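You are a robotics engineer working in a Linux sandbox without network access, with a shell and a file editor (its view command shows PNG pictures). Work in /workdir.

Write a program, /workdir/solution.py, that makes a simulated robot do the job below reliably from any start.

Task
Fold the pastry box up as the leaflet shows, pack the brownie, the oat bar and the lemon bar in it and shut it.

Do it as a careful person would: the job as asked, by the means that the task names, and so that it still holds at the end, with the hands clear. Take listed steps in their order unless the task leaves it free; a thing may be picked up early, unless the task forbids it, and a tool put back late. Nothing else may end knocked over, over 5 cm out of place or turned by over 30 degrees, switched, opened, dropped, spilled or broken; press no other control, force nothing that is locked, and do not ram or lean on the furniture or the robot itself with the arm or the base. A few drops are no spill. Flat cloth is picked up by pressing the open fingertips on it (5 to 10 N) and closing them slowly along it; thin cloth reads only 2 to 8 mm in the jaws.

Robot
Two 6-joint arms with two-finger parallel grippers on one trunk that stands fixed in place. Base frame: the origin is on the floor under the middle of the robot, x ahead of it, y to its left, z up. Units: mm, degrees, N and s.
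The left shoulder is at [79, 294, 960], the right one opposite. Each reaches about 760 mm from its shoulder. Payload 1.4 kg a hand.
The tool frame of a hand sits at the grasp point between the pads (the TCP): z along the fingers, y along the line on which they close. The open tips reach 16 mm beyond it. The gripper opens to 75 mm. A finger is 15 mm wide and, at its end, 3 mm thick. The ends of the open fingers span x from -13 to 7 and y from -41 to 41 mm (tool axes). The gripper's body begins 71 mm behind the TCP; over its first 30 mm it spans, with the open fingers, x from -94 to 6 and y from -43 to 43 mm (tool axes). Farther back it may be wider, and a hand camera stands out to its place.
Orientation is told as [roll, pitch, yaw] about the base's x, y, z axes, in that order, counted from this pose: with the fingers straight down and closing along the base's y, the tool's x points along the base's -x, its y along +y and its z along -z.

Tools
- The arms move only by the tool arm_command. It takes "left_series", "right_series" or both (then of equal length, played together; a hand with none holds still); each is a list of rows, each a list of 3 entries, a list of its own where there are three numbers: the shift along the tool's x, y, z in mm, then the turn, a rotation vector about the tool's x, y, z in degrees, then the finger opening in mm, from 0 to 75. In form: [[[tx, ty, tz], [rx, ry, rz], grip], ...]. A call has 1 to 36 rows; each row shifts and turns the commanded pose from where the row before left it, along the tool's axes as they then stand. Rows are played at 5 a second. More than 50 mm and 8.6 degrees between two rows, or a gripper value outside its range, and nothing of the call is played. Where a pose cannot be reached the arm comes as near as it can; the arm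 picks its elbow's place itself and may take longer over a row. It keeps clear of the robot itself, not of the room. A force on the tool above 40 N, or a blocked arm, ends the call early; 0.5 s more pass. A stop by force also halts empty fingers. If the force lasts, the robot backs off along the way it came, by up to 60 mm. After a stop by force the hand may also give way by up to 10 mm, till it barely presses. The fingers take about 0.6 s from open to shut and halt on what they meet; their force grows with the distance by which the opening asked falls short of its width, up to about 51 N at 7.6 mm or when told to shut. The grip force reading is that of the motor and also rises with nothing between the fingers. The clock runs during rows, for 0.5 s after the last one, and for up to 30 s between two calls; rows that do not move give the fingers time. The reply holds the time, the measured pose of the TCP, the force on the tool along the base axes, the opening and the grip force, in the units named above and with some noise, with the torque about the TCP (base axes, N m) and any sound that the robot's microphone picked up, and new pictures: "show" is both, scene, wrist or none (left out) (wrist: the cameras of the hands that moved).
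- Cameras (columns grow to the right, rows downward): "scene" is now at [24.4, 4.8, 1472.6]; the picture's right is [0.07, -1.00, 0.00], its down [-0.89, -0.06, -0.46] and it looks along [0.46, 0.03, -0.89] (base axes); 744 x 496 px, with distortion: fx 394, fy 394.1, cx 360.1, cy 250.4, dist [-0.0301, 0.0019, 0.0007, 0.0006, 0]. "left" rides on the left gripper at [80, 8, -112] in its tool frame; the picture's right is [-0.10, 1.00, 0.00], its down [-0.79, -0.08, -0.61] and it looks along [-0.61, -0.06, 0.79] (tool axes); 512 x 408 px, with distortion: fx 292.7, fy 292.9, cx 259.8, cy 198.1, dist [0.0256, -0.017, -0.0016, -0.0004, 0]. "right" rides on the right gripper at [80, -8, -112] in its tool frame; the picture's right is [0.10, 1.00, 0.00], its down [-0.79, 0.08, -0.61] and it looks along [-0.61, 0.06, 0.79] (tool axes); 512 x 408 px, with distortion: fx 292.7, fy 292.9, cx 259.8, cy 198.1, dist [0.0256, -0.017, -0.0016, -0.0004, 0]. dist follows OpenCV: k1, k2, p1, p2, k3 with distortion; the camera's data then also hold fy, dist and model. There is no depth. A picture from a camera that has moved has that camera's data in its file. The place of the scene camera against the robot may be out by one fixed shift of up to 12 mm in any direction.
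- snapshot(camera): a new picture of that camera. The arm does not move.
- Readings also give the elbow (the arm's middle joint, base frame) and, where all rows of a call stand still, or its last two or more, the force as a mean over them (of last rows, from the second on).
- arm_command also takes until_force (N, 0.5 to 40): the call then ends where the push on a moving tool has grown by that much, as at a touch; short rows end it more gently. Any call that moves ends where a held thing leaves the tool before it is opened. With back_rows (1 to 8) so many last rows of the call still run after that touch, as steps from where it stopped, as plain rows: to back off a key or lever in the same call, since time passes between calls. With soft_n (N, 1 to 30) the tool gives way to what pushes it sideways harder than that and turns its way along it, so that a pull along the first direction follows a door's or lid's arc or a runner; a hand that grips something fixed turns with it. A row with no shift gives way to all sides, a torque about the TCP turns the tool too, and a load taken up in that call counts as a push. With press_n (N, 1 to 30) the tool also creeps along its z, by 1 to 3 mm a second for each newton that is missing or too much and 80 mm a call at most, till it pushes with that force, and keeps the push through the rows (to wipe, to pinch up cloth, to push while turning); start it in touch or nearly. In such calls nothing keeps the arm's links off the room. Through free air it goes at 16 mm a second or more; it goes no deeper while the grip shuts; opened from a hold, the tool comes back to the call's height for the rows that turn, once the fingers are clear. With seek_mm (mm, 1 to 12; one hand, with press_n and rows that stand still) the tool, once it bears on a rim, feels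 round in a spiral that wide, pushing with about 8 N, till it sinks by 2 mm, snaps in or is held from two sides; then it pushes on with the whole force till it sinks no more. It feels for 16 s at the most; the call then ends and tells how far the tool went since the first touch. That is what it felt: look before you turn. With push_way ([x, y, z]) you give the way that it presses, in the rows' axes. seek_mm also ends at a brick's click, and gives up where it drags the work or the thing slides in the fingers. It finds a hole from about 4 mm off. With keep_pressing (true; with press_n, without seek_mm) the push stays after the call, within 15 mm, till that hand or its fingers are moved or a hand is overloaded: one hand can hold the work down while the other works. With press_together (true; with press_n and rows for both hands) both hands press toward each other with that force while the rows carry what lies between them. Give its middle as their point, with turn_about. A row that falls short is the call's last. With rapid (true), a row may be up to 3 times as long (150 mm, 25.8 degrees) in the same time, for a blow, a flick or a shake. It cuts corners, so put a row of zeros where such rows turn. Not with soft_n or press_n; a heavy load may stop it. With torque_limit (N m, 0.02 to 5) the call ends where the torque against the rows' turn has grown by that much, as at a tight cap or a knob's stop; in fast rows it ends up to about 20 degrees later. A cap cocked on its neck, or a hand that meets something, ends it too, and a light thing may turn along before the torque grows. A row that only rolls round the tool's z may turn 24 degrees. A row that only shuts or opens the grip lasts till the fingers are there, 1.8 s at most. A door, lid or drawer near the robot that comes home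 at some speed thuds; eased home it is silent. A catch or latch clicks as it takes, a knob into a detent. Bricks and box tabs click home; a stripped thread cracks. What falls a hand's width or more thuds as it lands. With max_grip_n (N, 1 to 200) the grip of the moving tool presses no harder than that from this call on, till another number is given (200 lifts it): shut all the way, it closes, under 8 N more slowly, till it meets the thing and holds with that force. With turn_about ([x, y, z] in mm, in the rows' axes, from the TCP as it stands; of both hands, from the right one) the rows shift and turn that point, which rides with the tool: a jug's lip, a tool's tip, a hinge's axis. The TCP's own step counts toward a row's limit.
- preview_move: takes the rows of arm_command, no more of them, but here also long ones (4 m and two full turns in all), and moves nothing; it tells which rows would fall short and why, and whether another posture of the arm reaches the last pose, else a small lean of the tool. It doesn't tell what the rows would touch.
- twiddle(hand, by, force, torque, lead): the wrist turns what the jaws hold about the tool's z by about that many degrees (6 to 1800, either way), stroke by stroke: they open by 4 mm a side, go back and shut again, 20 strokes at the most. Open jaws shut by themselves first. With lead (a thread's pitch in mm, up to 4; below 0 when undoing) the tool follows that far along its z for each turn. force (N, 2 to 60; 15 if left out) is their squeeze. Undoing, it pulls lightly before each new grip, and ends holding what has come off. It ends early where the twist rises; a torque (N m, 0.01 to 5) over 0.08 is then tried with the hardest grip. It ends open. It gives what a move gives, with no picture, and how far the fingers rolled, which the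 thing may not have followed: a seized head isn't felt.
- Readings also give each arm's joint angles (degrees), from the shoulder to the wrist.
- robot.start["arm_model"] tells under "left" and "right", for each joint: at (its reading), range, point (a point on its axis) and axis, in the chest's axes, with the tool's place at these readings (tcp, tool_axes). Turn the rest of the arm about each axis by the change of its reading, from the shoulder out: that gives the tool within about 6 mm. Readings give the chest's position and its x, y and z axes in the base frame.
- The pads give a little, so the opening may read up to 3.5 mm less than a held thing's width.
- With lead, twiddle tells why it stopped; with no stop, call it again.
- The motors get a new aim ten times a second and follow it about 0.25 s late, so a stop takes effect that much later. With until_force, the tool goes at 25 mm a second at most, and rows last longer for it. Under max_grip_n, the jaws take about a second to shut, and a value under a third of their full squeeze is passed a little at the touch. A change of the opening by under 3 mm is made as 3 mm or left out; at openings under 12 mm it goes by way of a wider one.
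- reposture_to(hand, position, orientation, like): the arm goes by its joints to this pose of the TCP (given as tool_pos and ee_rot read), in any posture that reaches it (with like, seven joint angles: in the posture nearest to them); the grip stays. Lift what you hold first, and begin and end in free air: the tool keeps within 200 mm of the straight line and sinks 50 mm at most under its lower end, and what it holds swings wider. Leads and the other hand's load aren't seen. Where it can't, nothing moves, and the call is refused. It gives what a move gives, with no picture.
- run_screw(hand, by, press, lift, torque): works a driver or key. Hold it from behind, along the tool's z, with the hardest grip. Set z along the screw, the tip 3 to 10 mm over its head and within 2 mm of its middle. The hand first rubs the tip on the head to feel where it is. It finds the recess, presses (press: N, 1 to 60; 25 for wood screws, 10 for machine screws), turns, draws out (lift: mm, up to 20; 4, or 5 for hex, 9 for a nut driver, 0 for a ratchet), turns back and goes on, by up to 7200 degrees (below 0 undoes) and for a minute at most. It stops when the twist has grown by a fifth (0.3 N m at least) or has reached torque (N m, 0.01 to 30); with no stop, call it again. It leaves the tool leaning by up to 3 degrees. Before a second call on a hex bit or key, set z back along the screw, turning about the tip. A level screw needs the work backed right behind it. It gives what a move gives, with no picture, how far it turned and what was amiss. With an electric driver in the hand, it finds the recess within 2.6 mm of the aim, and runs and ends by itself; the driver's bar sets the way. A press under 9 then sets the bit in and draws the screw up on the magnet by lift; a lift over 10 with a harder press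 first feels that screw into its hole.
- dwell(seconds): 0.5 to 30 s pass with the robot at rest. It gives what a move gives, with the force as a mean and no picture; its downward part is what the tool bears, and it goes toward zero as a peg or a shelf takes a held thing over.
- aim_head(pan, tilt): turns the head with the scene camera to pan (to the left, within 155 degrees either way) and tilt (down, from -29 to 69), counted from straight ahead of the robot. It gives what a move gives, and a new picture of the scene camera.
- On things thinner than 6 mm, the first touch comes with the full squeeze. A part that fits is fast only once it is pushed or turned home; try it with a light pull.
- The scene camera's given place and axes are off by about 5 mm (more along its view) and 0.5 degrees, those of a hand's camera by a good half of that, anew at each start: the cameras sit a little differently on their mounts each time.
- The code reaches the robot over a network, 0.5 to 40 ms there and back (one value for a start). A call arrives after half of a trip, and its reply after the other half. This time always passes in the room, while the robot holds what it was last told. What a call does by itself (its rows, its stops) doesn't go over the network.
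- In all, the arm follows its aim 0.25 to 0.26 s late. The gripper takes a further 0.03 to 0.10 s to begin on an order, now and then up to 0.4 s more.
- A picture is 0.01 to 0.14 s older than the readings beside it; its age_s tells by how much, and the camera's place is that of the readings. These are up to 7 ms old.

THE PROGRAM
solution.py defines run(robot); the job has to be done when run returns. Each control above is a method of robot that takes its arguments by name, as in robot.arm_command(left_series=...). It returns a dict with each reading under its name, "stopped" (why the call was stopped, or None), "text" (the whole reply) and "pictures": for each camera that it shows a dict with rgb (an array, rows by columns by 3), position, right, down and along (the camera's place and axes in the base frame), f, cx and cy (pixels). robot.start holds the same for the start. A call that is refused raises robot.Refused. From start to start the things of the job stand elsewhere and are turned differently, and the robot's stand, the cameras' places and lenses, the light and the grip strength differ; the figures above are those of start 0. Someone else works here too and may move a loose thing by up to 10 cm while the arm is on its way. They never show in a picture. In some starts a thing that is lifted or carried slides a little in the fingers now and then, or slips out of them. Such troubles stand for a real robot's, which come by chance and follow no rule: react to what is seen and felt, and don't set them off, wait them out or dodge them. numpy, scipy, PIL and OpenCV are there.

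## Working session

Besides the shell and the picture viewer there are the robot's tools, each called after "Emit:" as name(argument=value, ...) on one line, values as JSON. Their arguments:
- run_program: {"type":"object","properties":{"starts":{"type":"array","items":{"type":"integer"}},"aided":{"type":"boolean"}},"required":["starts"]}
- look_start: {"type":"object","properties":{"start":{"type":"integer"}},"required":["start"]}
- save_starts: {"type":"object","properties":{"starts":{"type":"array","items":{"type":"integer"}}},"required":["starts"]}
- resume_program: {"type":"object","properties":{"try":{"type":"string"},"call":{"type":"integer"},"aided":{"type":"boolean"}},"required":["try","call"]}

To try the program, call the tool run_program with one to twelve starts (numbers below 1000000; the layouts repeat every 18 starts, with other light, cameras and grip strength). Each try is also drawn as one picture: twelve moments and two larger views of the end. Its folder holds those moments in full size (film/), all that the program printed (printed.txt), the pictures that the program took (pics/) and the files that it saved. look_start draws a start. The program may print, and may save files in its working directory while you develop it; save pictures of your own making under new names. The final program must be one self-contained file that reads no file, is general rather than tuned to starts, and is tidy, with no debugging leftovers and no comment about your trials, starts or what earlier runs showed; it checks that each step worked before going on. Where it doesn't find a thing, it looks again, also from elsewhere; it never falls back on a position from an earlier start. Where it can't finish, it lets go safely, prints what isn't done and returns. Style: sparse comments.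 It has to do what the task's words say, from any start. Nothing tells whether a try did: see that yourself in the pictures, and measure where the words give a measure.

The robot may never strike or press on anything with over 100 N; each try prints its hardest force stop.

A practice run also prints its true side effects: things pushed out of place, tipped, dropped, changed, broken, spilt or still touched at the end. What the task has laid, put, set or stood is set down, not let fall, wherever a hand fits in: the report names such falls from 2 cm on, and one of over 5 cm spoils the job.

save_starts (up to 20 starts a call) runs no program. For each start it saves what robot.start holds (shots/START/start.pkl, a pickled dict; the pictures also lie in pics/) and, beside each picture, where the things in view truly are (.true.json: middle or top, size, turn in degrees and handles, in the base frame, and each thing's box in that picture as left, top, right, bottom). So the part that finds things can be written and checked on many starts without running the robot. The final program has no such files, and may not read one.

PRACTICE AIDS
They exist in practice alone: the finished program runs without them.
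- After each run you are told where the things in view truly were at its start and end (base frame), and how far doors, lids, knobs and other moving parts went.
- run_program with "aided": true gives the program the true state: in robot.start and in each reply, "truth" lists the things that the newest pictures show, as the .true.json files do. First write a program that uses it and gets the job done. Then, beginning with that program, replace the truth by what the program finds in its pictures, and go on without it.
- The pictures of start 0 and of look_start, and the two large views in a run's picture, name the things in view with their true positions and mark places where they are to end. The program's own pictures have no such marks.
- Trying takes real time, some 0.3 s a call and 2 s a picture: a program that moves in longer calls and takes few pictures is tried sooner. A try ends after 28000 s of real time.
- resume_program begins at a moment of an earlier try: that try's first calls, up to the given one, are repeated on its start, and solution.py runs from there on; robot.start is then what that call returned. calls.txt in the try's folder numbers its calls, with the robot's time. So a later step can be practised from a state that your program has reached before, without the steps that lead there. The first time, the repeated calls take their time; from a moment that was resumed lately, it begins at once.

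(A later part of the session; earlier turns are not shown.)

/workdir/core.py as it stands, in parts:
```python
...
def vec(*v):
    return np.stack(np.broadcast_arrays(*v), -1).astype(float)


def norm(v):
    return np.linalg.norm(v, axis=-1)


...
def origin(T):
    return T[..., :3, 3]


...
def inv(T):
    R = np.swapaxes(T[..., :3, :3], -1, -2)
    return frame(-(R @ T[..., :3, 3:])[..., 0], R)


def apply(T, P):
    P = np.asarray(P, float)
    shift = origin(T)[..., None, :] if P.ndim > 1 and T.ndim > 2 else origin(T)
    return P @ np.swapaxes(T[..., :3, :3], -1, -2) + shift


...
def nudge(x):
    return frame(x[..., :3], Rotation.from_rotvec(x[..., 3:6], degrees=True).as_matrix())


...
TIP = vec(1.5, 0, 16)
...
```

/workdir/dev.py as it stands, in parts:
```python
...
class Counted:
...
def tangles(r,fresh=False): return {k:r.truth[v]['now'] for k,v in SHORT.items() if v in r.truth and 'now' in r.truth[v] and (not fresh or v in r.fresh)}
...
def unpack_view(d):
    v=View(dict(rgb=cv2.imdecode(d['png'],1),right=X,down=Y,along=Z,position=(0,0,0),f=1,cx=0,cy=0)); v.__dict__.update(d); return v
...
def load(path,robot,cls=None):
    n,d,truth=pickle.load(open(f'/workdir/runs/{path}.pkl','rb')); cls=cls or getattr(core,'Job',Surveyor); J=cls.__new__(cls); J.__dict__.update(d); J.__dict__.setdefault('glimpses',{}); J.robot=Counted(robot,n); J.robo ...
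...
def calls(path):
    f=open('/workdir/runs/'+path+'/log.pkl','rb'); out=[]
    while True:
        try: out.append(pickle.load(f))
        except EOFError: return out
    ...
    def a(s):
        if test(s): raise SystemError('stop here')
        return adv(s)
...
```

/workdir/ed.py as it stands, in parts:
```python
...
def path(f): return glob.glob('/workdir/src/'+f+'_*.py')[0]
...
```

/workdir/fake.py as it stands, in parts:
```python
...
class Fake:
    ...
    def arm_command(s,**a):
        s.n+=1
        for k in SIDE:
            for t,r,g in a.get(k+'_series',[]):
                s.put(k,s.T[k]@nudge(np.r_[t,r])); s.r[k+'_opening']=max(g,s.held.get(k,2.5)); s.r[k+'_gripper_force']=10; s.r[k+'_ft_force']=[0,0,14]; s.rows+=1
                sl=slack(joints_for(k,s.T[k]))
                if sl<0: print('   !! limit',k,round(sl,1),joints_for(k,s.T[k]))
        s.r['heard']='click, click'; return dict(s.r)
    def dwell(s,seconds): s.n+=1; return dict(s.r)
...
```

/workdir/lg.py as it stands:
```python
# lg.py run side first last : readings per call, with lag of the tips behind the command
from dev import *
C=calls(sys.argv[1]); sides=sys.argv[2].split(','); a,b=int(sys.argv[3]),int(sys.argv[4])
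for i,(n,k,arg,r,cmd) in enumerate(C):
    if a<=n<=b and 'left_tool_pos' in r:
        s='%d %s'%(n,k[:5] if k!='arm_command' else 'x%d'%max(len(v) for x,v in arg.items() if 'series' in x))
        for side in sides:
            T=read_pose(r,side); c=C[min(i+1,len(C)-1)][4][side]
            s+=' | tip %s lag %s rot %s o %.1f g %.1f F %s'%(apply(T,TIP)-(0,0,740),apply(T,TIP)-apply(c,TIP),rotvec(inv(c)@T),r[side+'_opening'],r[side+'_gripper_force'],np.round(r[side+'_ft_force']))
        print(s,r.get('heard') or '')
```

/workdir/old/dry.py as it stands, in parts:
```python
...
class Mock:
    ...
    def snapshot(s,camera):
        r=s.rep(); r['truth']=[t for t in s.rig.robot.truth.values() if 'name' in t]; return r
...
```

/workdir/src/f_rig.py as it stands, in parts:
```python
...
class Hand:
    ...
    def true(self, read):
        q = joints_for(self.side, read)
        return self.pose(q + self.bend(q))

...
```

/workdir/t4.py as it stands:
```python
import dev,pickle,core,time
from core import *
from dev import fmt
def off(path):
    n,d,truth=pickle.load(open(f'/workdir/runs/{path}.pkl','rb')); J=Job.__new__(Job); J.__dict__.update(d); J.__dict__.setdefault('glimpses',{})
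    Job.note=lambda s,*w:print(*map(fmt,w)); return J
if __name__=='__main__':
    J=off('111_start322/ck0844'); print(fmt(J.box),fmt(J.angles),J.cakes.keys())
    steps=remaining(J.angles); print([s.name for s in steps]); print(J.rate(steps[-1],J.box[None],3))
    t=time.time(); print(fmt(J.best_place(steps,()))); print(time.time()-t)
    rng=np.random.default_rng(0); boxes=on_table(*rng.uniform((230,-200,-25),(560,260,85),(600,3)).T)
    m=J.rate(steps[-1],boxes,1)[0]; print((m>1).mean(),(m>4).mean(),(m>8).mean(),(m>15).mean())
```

View /workdir/v/a.png

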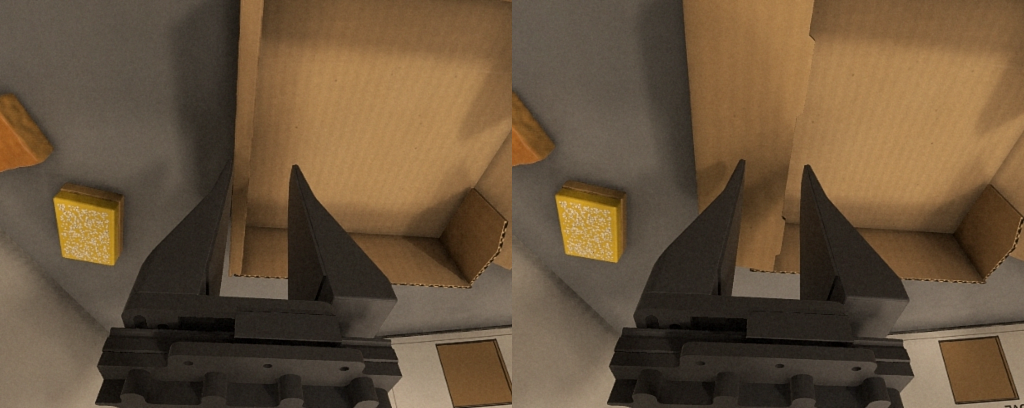

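```bash
cd /workdir && sed -n '175,353p' src/g_survey.py
```

```text
        self.turn_head(0, 58)
        for attempt in range(5):
            if self.missing():
                around = self.lost_at + 80 * (attempt > 1) * vec(cosd(120 * attempt), sind(120 * attempt), 0)
                self.peer(self.glimpses.pop(self.missing()[0], around), attempt)
        if self.missing():
            raise Failed(f'cannot find the {self.missing()[0]}')

    def peer(self, point, attempt):
        """Looks for cakes round a point with a hand's camera, if one gets near enough."""
        rng, choices = np.random.default_rng(attempt + 9 * self.setbacks), []
        for side in SIDE:
            T, centres = self.poses_to_see(side, point + lattice(range(-120, 121, 40), range(-120, 121, 40)))
            cost = norm(centres - point) - (T[:, 2, 3] - TABLE) / 2 + rng.uniform(0, 10 * (attempt + self.setbacks), len(T))
            choices += zip(cost, [side] * len(T), T, centres)
        if choices:
            _, side, T, centre = min(choices, key=lambda choice: choice[0])
            self.stand_aside(OTHER[side], avoid=self.hands[side].spheres(T, 75))
            self.fly(side, T, 75)
            view = self.look(side)
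            self.greys[side] = table_shade(view, centre)
            self.see_cakes([view], side)

    def observe(self, loose=None, views=(), guesses=()):
        """Finds the box anew, with the loose angles (name: how far off it may be); views are hand pictures of it."""
        def fit(guess, anew):
            angles = {**self.angles, **guess}
            box = find_box(views, angles, self.box) if anew else self.box
            for name, spread in loose.items():
                angles = best_angles(views, box, angles, name, spread)
            return fit_box(views, box, angles, loose, reaches=(12, 8, 5, 3, 3))

        loose, free = loose or {}, ('back', 'lid') if locked(self.angles) else (*SIDES, 'front', 'inner')
        if self.angles.get('back', 0) > 20:
            loose = {'back': 3, 'lid': 1.5, **loose}
        for attempt in range(4):
            self.clear_view(apply(self.box, surface(self.angles, 60)) if attempt < 2 else self.workspace())
            views = [self.look('scene'), *(views if attempt == 0 else ())]
            box, angles, agree, expected = max((fit(guess, attempt) for guess in ({}, *guesses)), key=lambda found: found[2] - found[3] / 2)
            self.note('observe', box, {n: angles[n] for n in loose}, agree, expected, views)
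            if agree > max(40, 0.55 * expected):
                self.box, self.angles, self.last_view = box, angles, views[0]
                self.see_cakes(views[:1])
                return
            if attempt:
                loose = {**loose, **{name: max(loose.get(name, 0), 7) for name in free if self.angles.get(name, 0) > 5}}
        raise Failed('lost sight of the box')

    def compare(self):
        """A new view, the box's shift since it was last seen, and how many edge points that both show agree now and agreed then."""
        view = self.look('scene')
        views = copy.copy(view), copy.copy(self.last_view)
        views[0].arms = views[1].arms = view.arms + self.last_view.arms
        (now, _, agree, _), (then, _, expected, _) = map(self.check, views)
        return view, now @ inv(then), agree, expected

    def check(self, view):
        return fit_box([view], self.box, self.angles, spread=(4, 4, 1), reaches=(8, 5, 3, 3))

    def follow(self):
        """Takes in a small shift of the box, as a pressing finger may make."""
        view, shift, agree, expected = self.compare()
        self.note('follow', *apart(shift @ self.box, self.box), agree, expected)
        if agree > max(80, 0.75 * expected):
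            self.box, self.last_view = shift @ self.box, view

    def has_come_to(self, changes, loose):
        """In the middle of a step: whether the box is as it should be by now."""
        box, angles, agree, expected = fit_box([self.look('scene')], self.box, {**self.angles, **changes}, loose, (4, 4, 1), (12, 8, 5, 3, 3))
        self.note('hold on', *apart(box, self.box), {n: angles[n] for n in loose}, agree, expected)
        return expected < 80 or agree > 0.5 * expected and apart(box, self.box)[0] < 12

    def make_sure(self, side):
        """Raises if the box is no longer where it was last seen; where the arms hide it, that hand's camera tells."""
        view, shift, agree, expected = self.compare()
        distance, angle = apart(shift @ self.box, self.box)
        moved = agree < 0.5 * expected or distance > 3 or angle > 1.2
        self.note('sure', distance, angle, agree, expected)
        if expected < 40:
            _, _, agree, expected = self.check(self.look(side))
            self.note('sure by hand', agree, expected)
            moved = agree < 0.25 * expected - 8
        if moved:
            raise Moved('the box has been moved')
        return view

    def take_aim(self, side):
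        """Corrects a hand by where its camera sees the box: in some postures the arm's model is millimetres off."""
        view = self.look(side)
        T, tip = inv(self.box) @ view.T, apply(inv(self.box) @ self.pose(side), TIP)
        starts = [(0, 0)] + [(7 * cosd(a), 7 * sind(a)) for a in range(0, 360, 60)]
        fits = [fit_shift(view, T, self.angles, tip, start) for start in starts]
        shift, agree = fits[np.argmax([agree - (norm(shift) / 5) ** 2 - 5 * any(start) for (shift, agree), start in zip(fits, starts)])]
        self.note('aim', shift, agree, fits[0], view)
        if agree > 13 and norm(shift) > 2.5:
            self.hands[side].shift(self.box[:3, :2] @ shift[:2])

    def calibrate_head(self, view):
        """Fits the scene camera's error and the blank's place to one picture of the blank."""
        box = find_box([view], {})
        T, whiten, count = locate_camera(view, inv(box) @ view.T, {}, (4, 3))

        def errors(x):
            seen = box @ move(x[0], x[1], 0) @ turn(Z, x[2]) @ T
            return np.r_[whiten @ twist(inv(seen) @ view.told @ nudge(x[3:])), x[3:] / (7, 7, 9, 0.5, 0.5, 0.5)]

        if count >= 120:
            self.head_error = nudge(least_squares(errors, np.zeros(9)).x[3:])
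        return count >= 120

    def poses_to_see(self, side, centres):
        """Free poses from which a hand's camera looks at one of the centres, and that centre."""
        swivel, pitch, roll, height = np.array([(0, 0, 0, 70), (55, 0, 0, 70), (-55, 0, 0, 70), (0, 35, 0, 70), (30, 10, 28, 70),
                                                (-30, 10, -28, 70), (0, 18, 0, 85), (35, 25, -20, 85), (-35, 25, 20, 85),
                                                (0, 38, 0, 150), (25, 35, -15, 150), (-25, 35, 15, 150)]).T
        R = attitude(heading(side, centres[:, None]) + swivel, pitch, roll)
        ray = apply(R, vec(-0.35, 0, 0.94))
        camera = centres[:, None] + ray * ((height + 120) / ray[..., 2])[..., None]
        T = (frame(camera) @ R @ move(-80, 0, 112)).reshape(-1, 4, 4)
        free = (self.margin(side, T, 75, self.box, self.angles, tips=True) > 24) & (self.hands[side].joints(T)[:, 1] > -20)
        return T[free], np.repeat(centres, len(height), 0)[free]

    def calibration_poses(self, side, count):
        """Poses from which a hand's camera sees much of the blank, as different as may be."""
        centres = apply(self.box, lattice((-50, 0, 50), range(-150, 231, 55)))
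        T, _ = self.poses_to_see(side, centres[centres[:, 0] > 215])
        q = self.hands[side].joints(T) * (2, 2, 1, 1, 1, 0.5)
        far = norm(origin(T) - origin(self.box)) / 5 + (T[:, 2, 3] - TABLE) / 3
        chosen = list(far.argsort()[:1])
        while len(chosen) < min(count, len(T)):
            chosen.append((norm(q[:, None] - q[chosen]).min(1) - 0.5 * far).argmax())
        return T[sorted(set(chosen), key=lambda i: q[i, 5])]

    def calibrate(self, count, tips):
        """Takes so many pictures of the blank with each hand and fits the arm to all that it has taken."""
        for side in SIDE:
            hand = self.hands[side]
            for attempt in range(4):
                earlier, before = list(hand.shots), self.box
                misfit = self.take_shots(side, count + attempt)
                self.observe()
                distance, angle = apart(before, self.box)
                self.note('calibrated', side, len(hand.shots), len(hand.tips), misfit, hand.errors)
                if distance > 1.5 or angle > 0.4 or misfit > 1.2:
                    hand.shots = earlier
                    hand.adopt(0 * hand.errors)
                    fit_arm(hand)
                elif len(hand.shots) - len(earlier) > count / 2 and len(hand.tips) >= tips:
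                    break
            else:
                raise Failed(f'could not calibrate the {side} arm')

    def take_shots(self, side, count):
        hand, misfit = self.hands[side], np.inf
        poses = self.calibration_poses(side, count)
        self.stand_aside(OTHER[side], avoid=hand.spheres(poses, 75))
        for i, pose in enumerate(poses[self.free_margin(side, poses, 75) > 12]):
            self.fly(side, pose, 75 * (i % 2))
            view = self.look(side)
            guesses = [(0, 0)] if hand.shots else [(0, 0), (4, 0), (-4, 0), (0, 4), (0, -4)]
            T, whiten, points = max((locate_camera(view, inv(self.box) @ view.T @ turn(X, a) @ turn(Y, b), self.angles) for a, b in guesses),
                                    key=lambda found: found[2])
            if points >= 60:
                hand.shots.append((view.read, self.box @ T, whiten))
                hand.tips += see_tips(hand, view, T, self.opening(side))
                misfit = fit_arm(hand)
        return misfit

    def anchor(self, views):
        """Moves the scene camera's frame onto the robot's, as the arms tell it."""
        shift = np.mean([hand.errors[10:12] for hand in self.hands.values()], 0)
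        self.head_shift = move(*-shift, 0)
        for hand in self.hands.values():
            hand.adopt(np.r_[hand.errors[:10], hand.errors[10:12] - shift, hand.errors[12:]])
            hand.shots = [(read, self.head_shift @ seen, whiten) for read, seen, whiten in hand.shots]
        self.map_room(views)

    def note(self, *words):
        pass
```

```bash
cd /workdir && grep -n "def fit_shift" -A22 src/e_find.py; grep -n "def project" -A14 src/d_view.py; cat > t5.py <<'E'
from dev import *
R='runs/115_start409/'
ims=[]
for f in ('aim_0632','aim_0643','aim_0664'):
    o=pickle.load(open(R+f+'.pkl','rb')); v=unpack_view(o['view']); im=v.rgb.copy()
    P=np.array([(x,y,z) for x in range(-90,91,10) for y,z in ((-98,58),(-88.7,58),(-88.7,3))],float)
    uv=v.project(apply(o['box'],P)); uv=uv[0] if isinstance(uv,tuple) else uv
    for p in uv: cv2.circle(im,tuple(int(round(a)) for a in p[:2]),1,(0,255,0),-1)
    ims.append(im)
    print(f, origin(inv(o['box'])@v.T))
cv2.imwrite('v/a.png',np.hstack(ims)[...,::-1])
E
python3 t5.py; python3 lg.py 115_start409 right 629 648
```

```text
146:def fit_shift(view, T, angles, tip, start):
147-    """How far a hand's tip lies from where it is thought to be, if its camera is thought to be at T; all in the box frame.
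148-
149-    Also gives how many points agree with that.
150-    """
151-    def camera(x):
152-        return frame(tip) @ nudge(x) @ frame(-tip) @ T
153-
154-    x = np.r_[start, np.zeros(4)]
155-    for reach in (9, 5, 3):
156-        match = Match(view, camera(x), angles, reach, True, firm(angles))
157-        x = solve(lambda y: match.errors(camera(y), angles), (6, 6, 2, 0.6, 0.6, 0.6), reach / 4, x)
158-    return x[:3], (abs(match.errors(camera(x), angles)) < 0.9).sum()
159-
160-
161-def locate_camera(view, T, angles, reaches=(28, 28, 14, 7, 3)):
162-    """The camera's pose over the box from the guess T, the whitening matrix of its error, and the number of points used."""
163-    x = np.zeros(6)
164-    for reach in reaches:
165-        match = Match(view, T @ nudge(x), angles, reach, True, firm(angles))
166-        x = solve(lambda y: match.errors(T @ nudge(y), angles), [12] * 3 + [4] * 3, reach / 4, x)
167-    T = T @ nudge(x)
168-    e = match.errors(T, angles)
630 x13 | tip [377.5 -49.6  72.2] lag [-1.9  2.6 -2. ] rot [-0.2  0.2 -0.2] o 30.0 g 0.0 F [-1. -1. -1.] 
633 x8 | tip [376.7 -48.9  28.2] lag [-2.1  3.5 -0.7] rot [-0.2  0.1 -0.1] o 30.0 g 0.1 F [-0.  0.  1.] 
634 x4 | tip [376.7 -49.   28.2] lag [-2.1  3.4 -0.7] rot [-0.2  0.1 -0.1] o 8.9 g 55.0 F [ 0. -0.  1.] 
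635 x26 | tip [503.2 -64.8  29.5] lag [-2.   3.2 -0.5] rot [-0.2  0.   0.2] o 8.9 g 54.8 F [-3. -1.  3.] 
636 x3 | tip [502.9 -64.9  28.6] lag [-2.3  3.1 -1.4] rot [-0.2  0.   0.2] o 25.5 g 0.1 F [-1.  0.  1.] 
637 x5 | tip [503.5 -64.7  71.7] lag [-1.9  3.4 -3.9] rot [-0.2  0.1  0.1] o 25.5 g 0.0 F [-1. -0.  0.] 
638 x3 | tip [503.9 -64.6  72.4] lag [-1.6  3.5 -3.2] rot [-0.2  0.   0.1] o 0.0 g 42.2 F [-2. -1. -1.] 
639 x18 | tip [ 312.9 -143.   187. ] lag [-2.6  2.3 -4.5] rot [-0.3  0.1  0.4] o 0.0 g 42.5 F [1. 0. 0.] 
641 x10 | tip [465.1 -66.9  77.5] lag [-2.6  2.8 -2.7] rot [-0.   0.1  0.1] o 30.0 g 0.0 F [-2. -0.  1.] 
644 x8 | tip [484.5 -57.1  37.7] lag [-2.7  2.4 -3.2] rot [0.  0.2 0.2] o 30.0 g 0.0 F [-2. -0.  1.] 
645 x4 | tip [485.6 -56.2  38.4] lag [-1.6  3.3 -2.5] rot [0.1 0.1 0.2] o 8.9 g 55.2 F [-1.  0. -0.] 
646 x6 | tip [485.5 -56.2  38.3] lag [-1.7  3.3 -2.6] rot [0.1 0.1 0.2] o 8.9 g 54.9 F [-1. -0.  2.] 
647 x18 | tip [493.5 -84.   27. ] lag [-1.   2.9 -2.8] rot [ 0.3 -0.5  0.2] o 8.9 g 55.5 F [-2. -0.  1.] 
648 x20 | tip [493.6 -83.9  27.1] lag [-0.9  3.  -2.7] rot [ 0.3 -0.4  0.1] o 8.9 g 54.6 F [-2. -1.  1.] Traceback (most recent call last):
  File "/workdir/t5.py", line 7, in <module>
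    uv=v.project(apply(o['box'],P)); uv=uv[0] if isinstance(uv,tuple) else uv
       ^^^^^^^^^
AttributeError: 'View' object has no attribute 'project'
```

View /workdir/v/a.png

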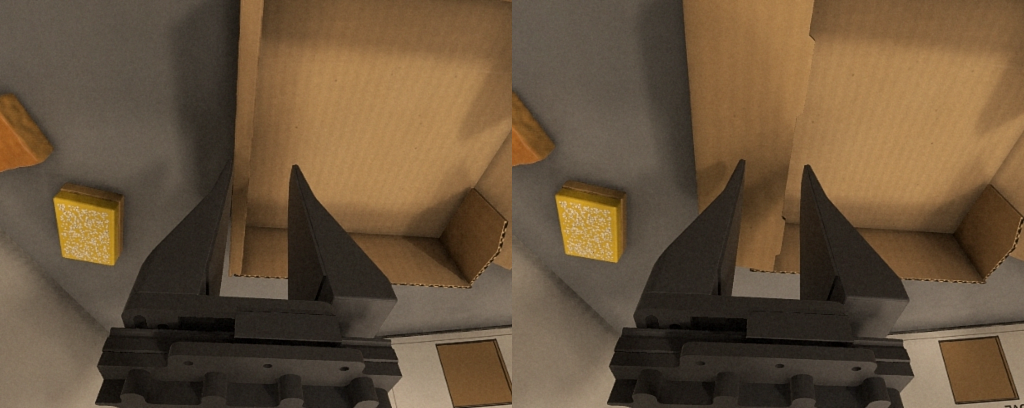

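```bash
cd /workdir && grep -n "    def " src/d_view.py; sed -i 's/v.project(/v.pixels(/' t5.py; python3 t5.py; ls runs/115_start409/film; 
```

```text
6:    def __init__(self, picture):
19:    def pixels(self, P, T=None):
30:    def rays(self, uv, T=None):
34:    def inside(self, uv, border=5):
37:    def sees(self, P):
65:    def __init__(self, views, height=0):
76:    def cells(self, P):
79:    def read(self, image, P):
aim_0632 [ -79.9 -100.5  200. ]
aim_0643 [-156.6  -99.2  136.5]
aim_0664 [-79.7 -99.6 198.8]
00_0s.png
01_429s.png
02_828s.png
03_1117s.png
04_1311s.png
05_1414s.png
06_1526s.png
07_1631s.png
08_1700s.png
09_1731s.png
10_1769s.png
11_1786s.png
```

View /workdir/v/a.png

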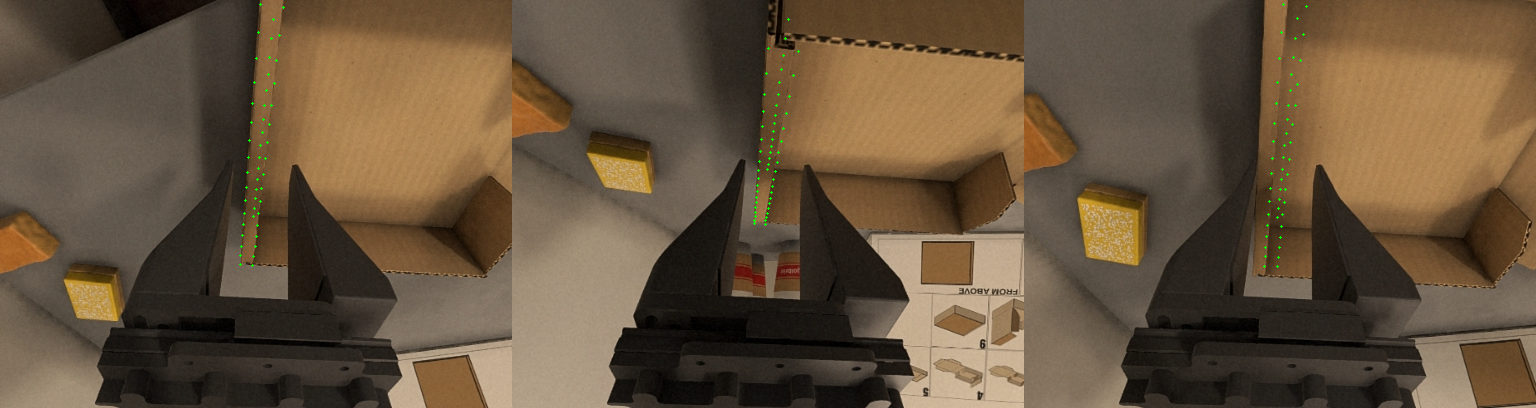

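```bash
cd /workdir && python3 lg.py 115_start409 right,left 648 662 | cut -c1-250; cat > solution.py <<'E'
import sys; sys.path.insert(0,'/workdir')
from dev import *
def run(robot):
    C={n:(k,a) for n,k,a,r,c in calls('115_start409')}
    R=Counted(robot,661)
    def spy(tag):
        r=R.snapshot(camera='scene'); t=tangles(R,True); print(tag,r['time'],{k:t.get(k) for k in ('front','top','inner','near front ear','far front ear','near side','far side')},np.round(r['right_tool_pos']))
    spy('start')
    k,a=C[662]; print({x:v for x,v in a.items() if 'series' not in x},list(a))
    rows=a['right_series']
    for i in range(0,15,3):
        R.arm_command(right_series=rows[i:i+3]); spy(i)
    for i in range(3):
        R.dwell(seconds=2); spy('dwell')
    R.aim_head(pan=150,tilt=-25)
E
```

```text
648 x20 | tip [493.6 -83.9  27.1] lag [-0.9  3.  -2.7] rot [ 0.3 -0.4  0.1] o 8.9 g 54.6 F [-2. -1.  1.] | tip [328.4 302.6 199.5] lag [ 1.8 -1.1 -0.4] rot [-0.4  0.7 -0.1] o 0.0 g 42.3 F [1. 0. 0.] 
649 x6 | tip [493.7 -83.9  27.1] lag [-0.8  3.  -2.7] rot [ 0.3 -0.5  0. ] o 8.9 g 55.2 F [-1. -1.  1.] | tip [347.2 282.1 188.4] lag [ 2.  -1.1  0.4] rot [-0.   0.9  0. ] o 0.0 g 42.3 F [1. 0. 1.] 
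650 x36 | tip [485.8 -56.7  39.2] lag [-1.4  2.8 -1.8] rot [-0.  -0.1  0.9] o 8.9 g 55.0 F [1. 0. 0.] | tip [432.9 118.7 254.2] lag [ 0.2 -1.9 -0.9] rot [-0.3  0.5  0.1] o 0.0 g 42.5 F [-3.  0. -1.] 
651 x6 | tip [485.7 -56.8  39.2] lag [-1.5  2.7 -1.8] rot [ 0.1 -0.1  0.9] o 8.9 g 55.5 F [ 2. -0. -0.] | tip [472.4  41.2 240.3] lag [-0.4 -2.3 -1.6] rot [-0.2  0.5  0.6] o 0.0 g 42.1 F [-3.  2.  1.] 
652 dwell | tip [485.6 -56.8  39.1] lag [-1.5  2.7 -1.9] rot [ 0.  -0.   0.8] o 8.9 g 54.9 F [ 1. -1.  0.] | tip [472.3  41.  240.5] lag [-0.5 -2.6 -1.5] rot [-0.1  0.5  0.6] o 0.0 g 41.8 F [-1.  2.  0.] 
653 x17 | tip [485.4 -57.   39. ] lag [-1.7  2.5 -2. ] rot [ 0.1 -0.   0.5] o 8.9 g 54.9 F [ 1. -0. -0.] | tip [334.1 305.5 131.8] lag [ 2.2 -1.  -0.9] rot [-0.1  0.3  0.1] o 0.0 g 42.3 F [ 0. -1. -1.] 
654 x3 | tip [485.3 -57.   39. ] lag [-1.8  2.5 -2. ] rot [ 0.1 -0.   0.5] o 8.9 g 55.6 F [ 1. -1.  1.] | tip [326.6 313.3 136.7] lag [ 1.8 -1.  -2. ] rot [-0.2  0.4 -0. ] o 0.0 g 42.3 F [ 1. -1. -2.] 
656 x3 | tip [485.6 -56.8  38.9] lag [-1.5  2.7 -2.1] rot [ 0.1 -0.   0.5] o 25.5 g 0.2 F [ 0. -1.  0.] | tip [326.7 313.4 136.7] lag [ 1.9 -0.9 -2. ] rot [-0.2  0.4  0. ] o 0.0 g 42.3 F [ 0.  0. -1.] 
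657 x5 | tip [466.  -66.8  76.1] lag [-1.7  2.9 -4.1] rot [ 0.  -0.   0.4] o 25.5 g 0.0 F [ 2.  2. -1.] | tip [326.7 313.4 136.8] lag [ 1.9 -0.9 -1.9] rot [-0.2  0.4  0. ] o 0.0 g 41.8 F [ 0. -0. -1.] 
658 x4 | tip [455.3 -71.7  98.9] lag [-1.6  3.7 -3.1] rot [-0.  -0.1  0.3] o 25.5 g 0.1 F [ 4.  1. -0.] | tip [326.7 313.5 136.8] lag [ 1.9 -0.8 -1.9] rot [-0.2  0.4  0. ] o 0.0 g 42.3 F [ 0. -1. -2.] 
659 x3 | tip [455.1 -72.5  99.1] lag [-1.8  2.9 -2.9] rot [ 0.  -0.1  0.4] o 0.0 g 42.2 F [ 0.  0. -1.] | tip [326.8 313.5 136.8] lag [ 2.  -0.8 -1.9] rot [-0.2  0.4  0. ] o 0.0 g 42.2 F [ 0.  1. -1.] 
660 x9 | tip [ 313.7 -142.4  188.3] lag [-1.8  3.  -3.2] rot [-0.2 -0.2  0.2] o 0.0 g 42.5 F [ 1. -0.  0.] | tip [326.8 313.5 136.9] lag [ 2.  -0.8 -1.8] rot [-0.2  0.4  0. ] o 0.0 g 42.5 F [ 0.  0. -1.] 
662 x15 | tip [484.7 -55.9  71.7] lag [-2.1  2.7 -3.2] rot [-0.1  0.1  0.1] o 30.0 g 0.0 F [3. 1. 0.] | tip [326.9 313.6 137. ] lag [ 2.1 -0.7 -1.7] rot [-0.2  0.4  0. ] o 0.0 g 41.8 F [ 0.  0. -0.] 
```

Emit:
resume_program(try="115_start409", call=661, aided=true)

```text
start 409: the program crashed; ended at 1576 s after 1 calls; force stops 0; side effects: none; picture: runs/116_start409/film.png
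truly, at the start (base frame, mm): pastry box middle [329.0, 127.0, 741.0], turned 69.0 degrees; brownie middle [712.0, -9.0, 752.0], turned -95.0 degrees; pastry box inside top [328.0, 128.0, 743.0], turned 69.0 degrees; oat bar middle [534.0, -65.0, 751.0], turned 26.0 degrees; lemon bar middle [611.0, -128.0, 750.0], turned 114.0 degrees; pastry box right side middle [372.0, 238.0, 741.0], turned to 0.0 degrees (shut 90.0, open 0.0); pastry box front wall middle [445.0, 82.0, 741.0], turned to -0.0 degrees (shut 90.0, open 0.0); pastry box right front ear middle [487.0, 194.0, 741.0], turned to -0.0 degrees (shut 90.0, open 0.0); pastry box left front ear middle [401.0, -28.0, 741.0], turned to -0.0 degrees (shut 90.0, open 0.0); pastry box wall top middle [474.0, 71.0, 741.0], turned to -0.0 degrees (shut 90.0, open 0.0); pastry box back wall middle [213.0, 172.0, 741.0], turned to -0.0 degrees (shut 90.0, open 0.0); pastry box left side middle [286.0, 16.0, 741.0], turned to 0.0 degrees (shut 90.0, open 0.0); pastry box right back ear middle [258.0, 282.0, 741.0], turned to 0.0 degrees (shut 90.0, open 0.0); pastry box inner wall middle [502.0, 60.0, 741.0], turned to -0.0 degrees (shut 90.0, open 0.0); pastry box left back ear middle [172.0, 60.0, 741.0], turned to 0.0 degrees (shut 90.0, open 0.0); pastry box lid middle [103.0, 215.0, 741.0], turned to -0.0 degrees (shut 90.0, open 0.0)
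truly, at the end (base frame, mm): pastry box middle [444.0, 12.0, 741.0], turned 27.0 degrees; brownie middle [181.0, 534.0, 752.0], turned 14.0 degrees; pastry box inside top [443.0, 13.0, 743.0], turned 27.0 degrees; oat bar middle [587.0, -228.0, 751.0], turned -45.0 degrees; lemon bar middle [627.0, -141.0, 750.0], turned -165.0 degrees; pastry box lid flap middle [318.0, 264.0, 924.0], turned to 0.4 degrees (shut 90.0, open 0.0); pastry box lid middle [353.0, 194.0, 841.0], turned to 8.7 degrees (shut 90.0, open 0.0); pastry box right lid wing middle [449.0, 245.0, 844.0], turned to 0.1 degrees (shut 90.0, open 0.0); pastry box left lid wing middle [254.0, 147.0, 844.0], turned to 0.1 degrees (shut 90.0, open 0.0); pastry box left front ear middle [430.0, -100.0, 769.0], turned to 89.6 degrees (shut 90.0, open 0.0); pastry box left side middle [362.0, -29.0, 769.0], turned to 89.3 degrees (shut 90.0, open 0.0); pastry box wall top middle [486.0, -72.0, 797.0], turned to 85.0 degrees (shut 90.0, open 0.0); pastry box back wall middle [391.0, 118.0, 758.0], turned to 37.7 degrees (shut 90.0, open 0.0); pastry box inner wall middle [484.0, -68.0, 770.0], turned to 94.2 degrees (shut 90.0, open 0.0); pastry box front wall middle [487.0, -75.0, 769.0], turned to 89.5 degrees (shut 90.0, open 0.0); pastry box right back ear middle [458.0, 123.0, 769.0], turned to 89.9 degrees (shut 90.0, open 0.0)
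truly, parts that move: pastry box right side turns from 90 (shut) to 0 (open) degrees: 0 at the start, 0 to 149.1 on the way, 89.3 at the end; pastry box front wall turns from 90 (shut) to 0 (open) degrees: -0 at the start, -1 to 90.5 on the way, 89.5 at the end; pastry box right front ear turns from 90 (shut) to 0 (open) degrees: -0 at the start, -31.8 to 147 on the way, 89.6 at the end; pastry box left front ear turns from 90 (shut) to 0 (open) degrees: -0 at the start, -33.3 to 151.6 on the way, 89.6 at the end; pastry box wall top turns from 90 (shut) to 0 (open) degrees: -0 at the start, -2.8 to 90.1 on the way, 85 at the end; pastry box back wall turns from 90 (shut) to 0 (open) degrees: -0 at the start, -2.4 to 90.4 on the way, 37.7 at the end; pastry box left side turns from 90 (shut) to 0 (open) degrees: 0 at the start, 0 to 149 on the way, 89.3 at the end; pastry box right back ear turns from 90 (shut) to 0 (open) degrees: 0 at the start, -32.3 to 151.5 on the way, 89.9 at the end
Traceback (most recent call last):
  File "solution.py", line 8, in run
    spy('start')
    ~~~^^^^^^^^^
  File "solution.py", line 7, in spy
    r=R.snapshot(camera='scene'); t=tangles(R,True); print(tag,r['time'],{k:t.get(k) for k in ('front','top','inner','near front ear','far front ear','near side','far side')},np.round(r['right_tool_pos']))
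                                                               ~^^^^^^^^
KeyError: 'time'
```

```bash
cd /workdir && sed -i "s/print(tag,r\['time'\],/print(tag,/; s/,np.round(r\['right_tool_pos'\]))/)/" solution.py && cat solution.py
```

```text
import sys; sys.path.insert(0,'/workdir')
from dev import *
def run(robot):
    C={n:(k,a) for n,k,a,r,c in calls('115_start409')}
    R=Counted(robot,661)
    def spy(tag):
        r=R.snapshot(camera='scene'); t=tangles(R,True); print(tag,{k:t.get(k) for k in ('front','top','inner','near front ear','far front ear','near side','far side')})
    spy('start')
    k,a=C[662]; print({x:v for x,v in a.items() if 'series' not in x},list(a))
    rows=a['right_series']
    for i in range(0,15,3):
        R.arm_command(right_series=rows[i:i+3]); spy(i)
    for i in range(3):
        R.dwell(seconds=2); spy('dwell')
    R.aim_head(pan=150,tilt=-25)
```

Emit:
resume_program(try="115_start409", call=661, aided=true)

```text
start 409: the program ran to its end; ended at 1592 s after 18 calls; force stops 0; side effects: none; picture: runs/117_start409/film.png
truly, at the start (base frame, mm): pastry box middle [329.0, 127.0, 741.0], turned 69.0 degrees; brownie middle [712.0, -9.0, 752.0], turned -95.0 degrees; pastry box inside top [328.0, 128.0, 743.0], turned 69.0 degrees; oat bar middle [534.0, -65.0, 751.0], turned 26.0 degrees; lemon bar middle [611.0, -128.0, 750.0], turned 114.0 degrees; pastry box right side middle [372.0, 238.0, 741.0], turned to 0.0 degrees (shut 90.0, open 0.0); pastry box front wall middle [445.0, 82.0, 741.0], turned to -0.0 degrees (shut 90.0, open 0.0); pastry box right front ear middle [487.0, 194.0, 741.0], turned to -0.0 degrees (shut 90.0, open 0.0); pastry box left front ear middle [401.0, -28.0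, 741.0], turned to -0.0 degrees (shut 90.0, open 0.0); pastry box wall top middle [474.0, 71.0, 741.0], turned to -0.0 degrees (shut 90.0, open 0.0); pastry box back wall middle [213.0, 172.0, 741.0], turned to -0.0 degrees (shut 90.0, open 0.0); pastry box left side middle [286.0, 16.0, 741.0], turned to 0.0 degrees (shut 90.0, open 0.0); pastry box right back ear middle [258.0, 282.0, 741.0], turned to 0.0 degrees (shut 90.0, open 0.0); pastry box inner wall middle [502.0, 60.0, 741.0], turned to -0.0 degrees (shut 90.0, open 0.0); pastry box left back ear middle [172.0, 60.0, 741.0], turned to 0.0 degrees (shut 90.0, open 0.0); pastry box lid middle [103.0, 215.0, 741.0], turned to -0.0 degrees (shut 90.0, open 0.0)
truly, at the end (base frame, mm): pastry box middle [444.0, 12.0, 741.0], turned 27.0 degrees; pastry box inside top [443.0, 13.0, 743.0], turned 27.0 degrees; oat bar middle [587.0, -228.0, 751.0], turned -45.0 degrees; lemon bar middle [627.0, -141.0, 750.0], turned -165.0 degrees; pastry box wall top middle [486.0, -72.0, 797.0], turned to 85.0 degrees (shut 90.0, open 0.0); pastry box inner wall middle [484.0, -68.0, 770.0], turned to 94.2 degrees (shut 90.0, open 0.0); pastry box front wall middle [487.0, -75.0, 769.0], turned to 89.5 degrees (shut 90.0, open 0.0); pastry box lid flap middle [318.0, 264.0, 924.0], turned to 0.4 degrees (shut 90.0, open 0.0); pastry box left side middle [362.0, -29.0, 769.0], turned to 89.3 degrees (shut 90.0, open 0.0); pastry box lid middle [353.0, 194.0, 841.0], turned to 8.7 degrees (shut 90.0, open 0.0); pastry box right side middle [526.0, 53.0, 769.0], turned to 89.3 degrees (shut 90.0, open 0.0); pastry box right lid wing middle [449.0, 245.0, 844.0], turned to 0.1 degrees (shut 90.0, open 0.0); pastry box left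 back ear middle [346.0, 67.0, 769.0], turned to 90.0 degrees (shut 90.0, open 0.0); pastry box right back ear middle [458.0, 123.0, 769.0], turned to 89.9 degrees (shut 90.0, open 0.0); pastry box back wall middle [391.0, 118.0, 758.0], turned to 37.7 degrees (shut 90.0, open 0.0); box leaflet middle [584.0, 437.0, 873.0], turned -49.0 degrees
truly, parts that move: pastry box right side turns from 90 (shut) to 0 (open) degrees: 0 at the start, 0 to 89.3 on the way, 89.3 at the end; pastry box front wall turns from 90 (shut) to 0 (open) degrees: -0 at the start, -0 to 89.5 on the way, 89.5 at the end; pastry box right front ear turns from 90 (shut) to 0 (open) degrees: -0 at the start, -0 to -0 on the way, -0 at the end; pastry box left front ear turns from 90 (shut) to 0 (open) degrees: -0 at the start, -0 to 89.6 on the way, 89.6 at the end; pastry box wall top turns from 90 (shut) to 0 (open) degrees: -0 at the start, -0 to 85 on the way, 85 at the end; pastry box back wall turns from 90 (shut) to 0 (open) degrees: -0 at the start, -0 to 37.7 on the way, 37.7 at the end; pastry box left side turns from 90 (shut) to 0 (open) degrees: 0 at the start, 0 to 89.3 on the way, 89.3 at the end; pastry box right back ear turns from 90 (shut) to 0 (open) degrees: 0 at the start, 0 to 89.9 on the way, 89.9 at the end
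start {'front': 89.5, 'top': 85.0, 'inner': 94.2, 'near front ear': 89.6, 'far front ear': None, 'near side': 89.3, 'far side': None}
{} ['right_series']
0 {'front': 89.5, 'top': 85.0, 'inner': 94.2, 'near front ear': 89.6, 'far front ear': None, 'near side': 89.3, 'far side': None}
3 {'front': 89.5, 'top': 85.0, 'inner': 94.2, 'near front ear': 89.6, 'far front ear': None, 'near side': 89.3, 'far side': 89.3}
6 {'front': 89.5, 'top': 85.0, 'inner': 94.2, 'near front ear': 89.6, 'far front ear': None, 'near side': 89.3, 'far side': 89.3}
9 {'front': 89.5, 'top': 85.0, 'inner': 94.2, 'near front ear': 89.6, 'far front ear': None, 'near side': 89.3, 'far side': 89.3}
12 {'front': 89.5, 'top': 85.0, 'inner': 94.2, 'near front ear': 89.6, 'far front ear': None, 'near side': 89.3, 'far side': 89.3}
dwell {'front': 89.5, 'top': 85.0, 'inner': 94.2, 'near front ear': 89.6, 'far front ear': None, 'near side': 89.3, 'far side': 89.3}
dwell {'front': 89.5, 'top': 85.0, 'inner': 94.2, 'near front ear': 89.6, 'far front ear': None, 'near side': 89.3, 'far side': 89.3}
dwell {'front': 89.5, 'top': 85.0, 'inner': 94.2, 'near front ear': 89.6, 'far front ear': None, 'near side': 89.3, 'far side': 89.3}
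```

```bash
cd /workdir && cat > t5.py <<'E'
from dev import *
from t4 import off
J=off('115_start409/ck0661'); C={n:(k,a,r,c) for n,k,a,r,c in calls('115_start409')}
h=J.hands['right']; T=h.command
for t,r,g in C[662][1]['right_series']:
    T=T@nudge(np.r_[t,r]); B=inv(J.box)@h.true(T); print(apply(B,TIP+vec(0,g/2,0)),apply(B,TIP-vec(0,g/2,0)),g,np.round(norm(np.array(t))),np.round(norm(np.array(r)),1))
E
python3 t5.py; cat > solution.py <<'E'
import sys; sys.path.insert(0,'/workdir')
from dev import *
def run(robot):
    C={n:(k,a) for n,k,a,r,c in calls('115_start409')}
    R=Counted(robot,661)
    def spy(tag):
        r=R.snapshot(camera='scene'); t=tangles(R,True); print(tag,{k:t.get(k) for k in ('front','top','inner','near front ear','far front ear','near side','far side')})
    k,a=C[662]
    R.arm_command(**a); spy('flown')
    for i in range(3):
        R.dwell(seconds=1); spy('dwell')
    R.aim_head(pan=150,tilt=-25)
E
sed -n '/^class Mover/,$p' src/f_rig.py
```

```text
[-173.4  -93.7  188.1] [-173.4  -93.7  188.1] 0.0 20.0 0.3
[-154.2  -92.9  184.8] [-154.2  -92.9  184.8] 0.0 19.0 0.3
[-135.5  -92.2  180.1] [-135.5  -92.2  180.1] 0.0 19.0 0.3
[-117.5  -91.7  174. ] [-117.5  -91.7  174. ] 0.0 19.0 0.3
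[-100.1  -91.4  166.6] [-100.1  -91.4  166.6] 0.0 19.0 0.3
[-83.6 -91.2 158. ] [-83.6 -91.2 158. ] 0.0 19.0 0.3
[-67.9 -91.1 148.2] [-67.9 -91.1 148.2] 0.0 18.0 0.3
[-53.3 -91.2 137.2] [-53.3 -91.2 137.2] 0.0 18.0 0.3
[-39.7 -91.5 125.2] [-39.7 -91.5 125.2] 0.0 18.0 0.3
[-27.3 -91.8 112.2] [-27.3 -91.8 112.2] 0.0 18.0 0.3
[-16.1 -92.3  98.3] [-16.1 -92.3  98.3] 0.0 18.0 0.3
[ -6.3 -92.9  83.9] [ -6.3 -92.9  83.9] 0.0 17.0 0.3
[ -0.  -93.5  73. ] [ -0.  -93.5  73. ] 0.0 13.0 0.2
[ -0.  -78.5  73. ] [  -0.  -108.5   73. ] 30.0 0.0 0.0
[ -0.  -78.5  73. ] [  -0.  -108.5   73. ] 30.0 0.0 0.0
class Mover(Rig):
    """Knows where things stand and moves the hands round them."""
    setbacks = 0

    def __init__(self, robot):
        super().__init__(robot)
        self.table, self.blocks, self.cakes, self.box, self.angles = np.eye(4), [], {}, None, {}
        self.packed, self.load = {}, None
        self.greys = {}  # the table's shade in each camera
        self.glimpses = {}  # where a missing cake may have peeped out
        self.busy = {}  # hands at work, each with the way that it has to go back along before it lets go, if any

    def whim(self, shape):
        """Random costs, so that what has just failed is tried another way."""
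        return np.random.default_rng(self.setbacks).uniform(0, 4 * min(self.setbacks, 3), shape)

    def all_cakes(self):
        return {**self.cakes, **{name: self.box @ T for name, T in self.packed.items()}}

    def room_gap(self, P, radii):
        return np.min([(block.distance(P) - radii).min(-1) for block in self.blocks] + [np.full(P.shape[:-2], 999)], 0)

    def inland(self, P):
        return apply(inv(self.table), P)[..., 1]

    def cake_gap(self, P, radii, but=None):
        cakes = self.all_cakes() if but else self.cakes
        gaps = [(cake_block(name, T).distance(P) - radii).min(-1) for name, T in cakes.items() if name != but]
        return np.min(gaps + [np.full(P.shape[:-2], 999)], 0)

    def margin(self, side, T, opening=0, box=None, angles=None, touch=(), other=None, tips=False):
        """How much room an arm has. Its fingers may meet the panels or the cake in touch, its very tips all panels."""
        hand = self.hands[side]
        q = hand.joints(T)
        read = q - hand.bend(q)
        panels = {} if box is None else {name: box @ pose for name, pose in unfold(angles).items()
                                         if (apply(pose, PANELS[name].outline)[..., 2] > 8).any() or (origin(box)[..., 2] > TABLE + 5).any()}
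        shape = np.broadcast_shapes(q.shape[:-1], np.shape(opening), *(p.shape[:-2] for p in panels.values()),
                                    () if other is None else other.shape[:-2])
        margin = np.broadcast_to(3 * (slack(read) - 2), shape).copy()
        ok = margin > -20
        margin[~ok] -= 60

        def each(a, axes):
            return np.broadcast_to(a, shape + np.shape(a)[np.ndim(a) - axes:])[ok]

        if not ok.any():
            return margin
        S = apply(hand.base, arm_spheres(side, each(q, 1), each(opening, 0)))
        believed = arm_spheres(side, each(read, 1), each(opening, 0))
        cake = next((name for name in touch if name in CAKES), None)
        first = 0 if tips else TIPS
        gaps = [margin[ok], self.room_gap(S, RADII) - (0 if cake and not tips else 8), 2 * self.cake_gap(S, RADII, cake) - 4,
                3 * (S[:, FINGERS:, 2] - RADII[FINGERS:] - TABLE - CARD).min(1)]
        if tips:
            gaps.append(1.5 * (S[:, :FINGERS, 2] - RADII[:FINGERS] - TABLE - CARD).min(1))
        elif not cake:
            gaps.append(np.where(S[:, :2, 2] < TABLE + 9, self.inland(S[:, :2]) - 6, 999).min(1))
        for block, P, spare in ((CHEST, S, 3), (CHEST, believed, 11), (NECK, believed, 15), (SHOULDERS[side], believed, 15)):
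            gaps.append(2 * ((block.distance(P[:, :-3]) - RADII[:-3]).min(1) - spare))
        for name, pose in panels.items():
            start = FINGERS if name in touch else first
            block = Block(each(pose, 2), PANELS[name].low, PANELS[name].high)
            gaps.append((1.5 if tips else 3) * (block.distance(S[:, start:-4]) - RADII[start:-4]).min(1))
        if other is not None:
            gaps.append(arm_gap(S, each(other, 2)) - ARMS_APART)
        margin[ok] = np.min(gaps, 0)
        return margin

    def arm_margin(self, side, T):
        """How far an aim keeps from what the robot would hold it back at: its joints' ends and its chest."""
        q = self.hands[side].joints(T)
        q = q - self.hands[side].bend(q)
        return np.minimum(3 * slack(q), 2 * ((CHEST.distance(arm_spheres(side, q, 0)[..., :-3, :]) - RADII[:-3]).min(-1) - 11))

    def free_margin(self, side, T, opening):
        margin = self.margin(side, T, opening, self.box, self.angles, self.load[1:2] if self.load else (), self.spheres(OTHER[side]), True)
        return np.minimum(margin, self.load_margin(T)) if self.load else margin

    def find_way(self, start, goal, margin, travel, spread, bias=0, least=0):
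        """A path of numbers from start to goal that keeps its margin, with the margin at each point.

        travel tells how many millimetres a step in the numbers comes to.
        """
        ends = margin(np.array([start, goal]))
        length = travel(goal - start)

        def ways(x, count):
            t = np.linspace(0, 1, count)[:, None]
            bumps = np.stack([np.interp(t, (0, 0.25, 0.75, 1), k) for k in ((0, 1, 0, 0), (0, 0, 1, 0))])
            return start + t * (goal - start) + (x.reshape(len(x), 2, 1, -1) * bumps).sum(1)

        def lack(way):
            gone = np.cumsum(travel(np.diff(way, axis=1, prepend=way[:, :1])), 1)
            left = gone[:, -1:] - gone
            wanted = np.minimum(ROOMY, np.minimum(ends[0] - 2 + 0.3 * gone, ends[1] - 2 + 0.3 * left))
            return np.maximum(wanted - margin(way), 0), gone[:, -1]

        def score(x):
            short, gone = lack(ways(x, count))
            return -short.max(1) - short.mean(1) - (gone - length) / 100

        best, dense = np.zeros(2 * len(start)), int(length / 8) + 30
        for count, wide in ((int(length / 30) + 12, 0.6), (int(length / 15) + 20, 1.5), (dense, 1)):
            if lack(ways(best[None], dense))[0].max() < (3 if wide < 1 else 12):
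                break
            centre = np.tile(bias * np.ones(len(start)), 2) if wide != 1 else best
            best, _ = search(score, centre, np.tile(spread, 2) * wide, 100, 14, enough=-3)
        way = ways(best[None], dense)[0]
        margins = margin(way)
        if margins.min() < min(least, ends.min() - 6):
            raise Failed('found no free way')
        return way, margins

    def paced(self, way, margins, travel, fastest=45):
        """Picks rows from a dense path: short ones where it is tight."""
        tight = np.min([np.pad(margins, 3, 'edge')[i:i + len(margins)] for i in range(7)], 0)
        clock = np.cumsum(travel(np.diff(way, axis=0, prepend=way[:1])) / np.clip(1.4 * tight, 10, fastest) + 1e-6)
        ticks = np.linspace(0, clock[-1], math.ceil(clock[-1]) + 1)[1:]
        return np.array([np.interp(ticks, clock, column) for column in way.T]).T

    def fly(self, side, T, opening=None):
        """Takes a free hand to T."""
        hand = self.hands[side]
        opening = hand.grip if opening is None else opening
        if opening < hand.grip - 3.5:
            self.narrow(side, opening)
        hand.adopt(hand.errors)

        def travel(dq):
            return norm(dq * (8, 6, 7, 5, 4.5, 5))

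        wide = self.opening(side) if self.load else hand.grip
        way, margins = self.find_way(hand.joints(hand.aim), hand.joints(T), lambda q: self.free_margin(side, hand.pose(q), wide),
                                     travel, vec(14, 14, 16, 22, 14, 20), vec(0, -4, -5, 9, 0, 0))
        path = join(hand.pose(self.paced(way, margins, travel)), T, T)
        self.go(side, path, [hand.grip] * (len(path) - 2) + [opening], carrying=bool(self.load))
        self.settle(side)

    def narrow(self, side, opening):
        """Closes empty jaws, once they are clear of what they held."""
        hand, wide = self.hands[side], self.hands[side].grip
        for attempt in range(3):
            margins = self.free_margin(side, hand.aim, np.linspace(wide, opening, 12))
            if attempt or margins.min() < min(20, margins[0] - 3):
                self.withdraw(side, 25)
            self.set_grip(side, opening, max_grip_n=200)
            if self.opening(side) < opening + (3 if opening else 1.2):
                return
            self.set_grip(side, wide)
        raise Failed(f'something is caught in the {side} hand')

    def reaches(self, side, T):
        q = self.hands[side].joints(T)
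        return slack(q - self.hands[side].bend(q)) > 0.5

    def within_reach(self, side, way):
        """A path as far as the hand can follow it."""
        return way[:max(np.cumprod(self.reaches(side, way)).sum(), 1)]

    def leave_by(self, side, way):
        """Takes a hand away along a path, pitched about its tips where the wrist would not bend far enough."""
        pivot = frame(apply(way, TIP))[:, None] @ turn(Z, heading(side, origin(way[0])))
        T = pivot @ turn(Y, -np.arange(0, 19, 1.5)) @ inv(pivot) @ way[:, None]
        self.go(side, self.within_reach(side, T[np.arange(len(T)), self.reaches(side, T).argmax(1)]))
        self.busy.pop(side, None)

    def withdraw(self, side, distance):
        """Draws a hand back along its fingers."""
        self.leave_by(side, back_off(self.hands[side].aim, np.linspace(0, distance, int(distance / 12) + 2)))

    def stand_aside(self, side, points=None, avoid=None, card=None):
        """Parks a free hand where it hides none of the points, away from the arm's spheres in avoid and the points in card."""
        hand = self.hands[side]
        bearing, radius, height, pitch = combinations(np.arange(-80, 71, 10), (150, 210, 280), (190, 250, 330), (0, 25)).T
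        tips = shoulder_of(side) * (1, 1, 0) + vec(radius * cosd(bearing), radius * sind(bearing), TABLE + height)
        T = join(hand.aim, tip_at(tips, bearing, pitch))
        S = hand.spheres(T, 30)
        cost = 3 * np.maximum(ROOMY + 5 - self.free_margin(side, T, 30), 0) + norm(S - S[0]).mean(1) / 40
        cost[0] -= 8
        if avoid is not None:
            cost += 2 * np.maximum(ARMS_APART + 45 - arm_gap(S[:, None], avoid.reshape(-1, len(RADII), 3)).min(1), 0)
        if card is not None:
            cost += 2 * np.maximum(40 - (norm(S[:, :, None] - card[::3]).min(-1) - RADII).min(-1), 0)
        if points is not None:
            cost += [100 * hidden_by(centres, origin(self.eye), points).mean() for centres in S]
        if cost.argmin():
            self.fly(side, T[cost.argmin()], 0)
```

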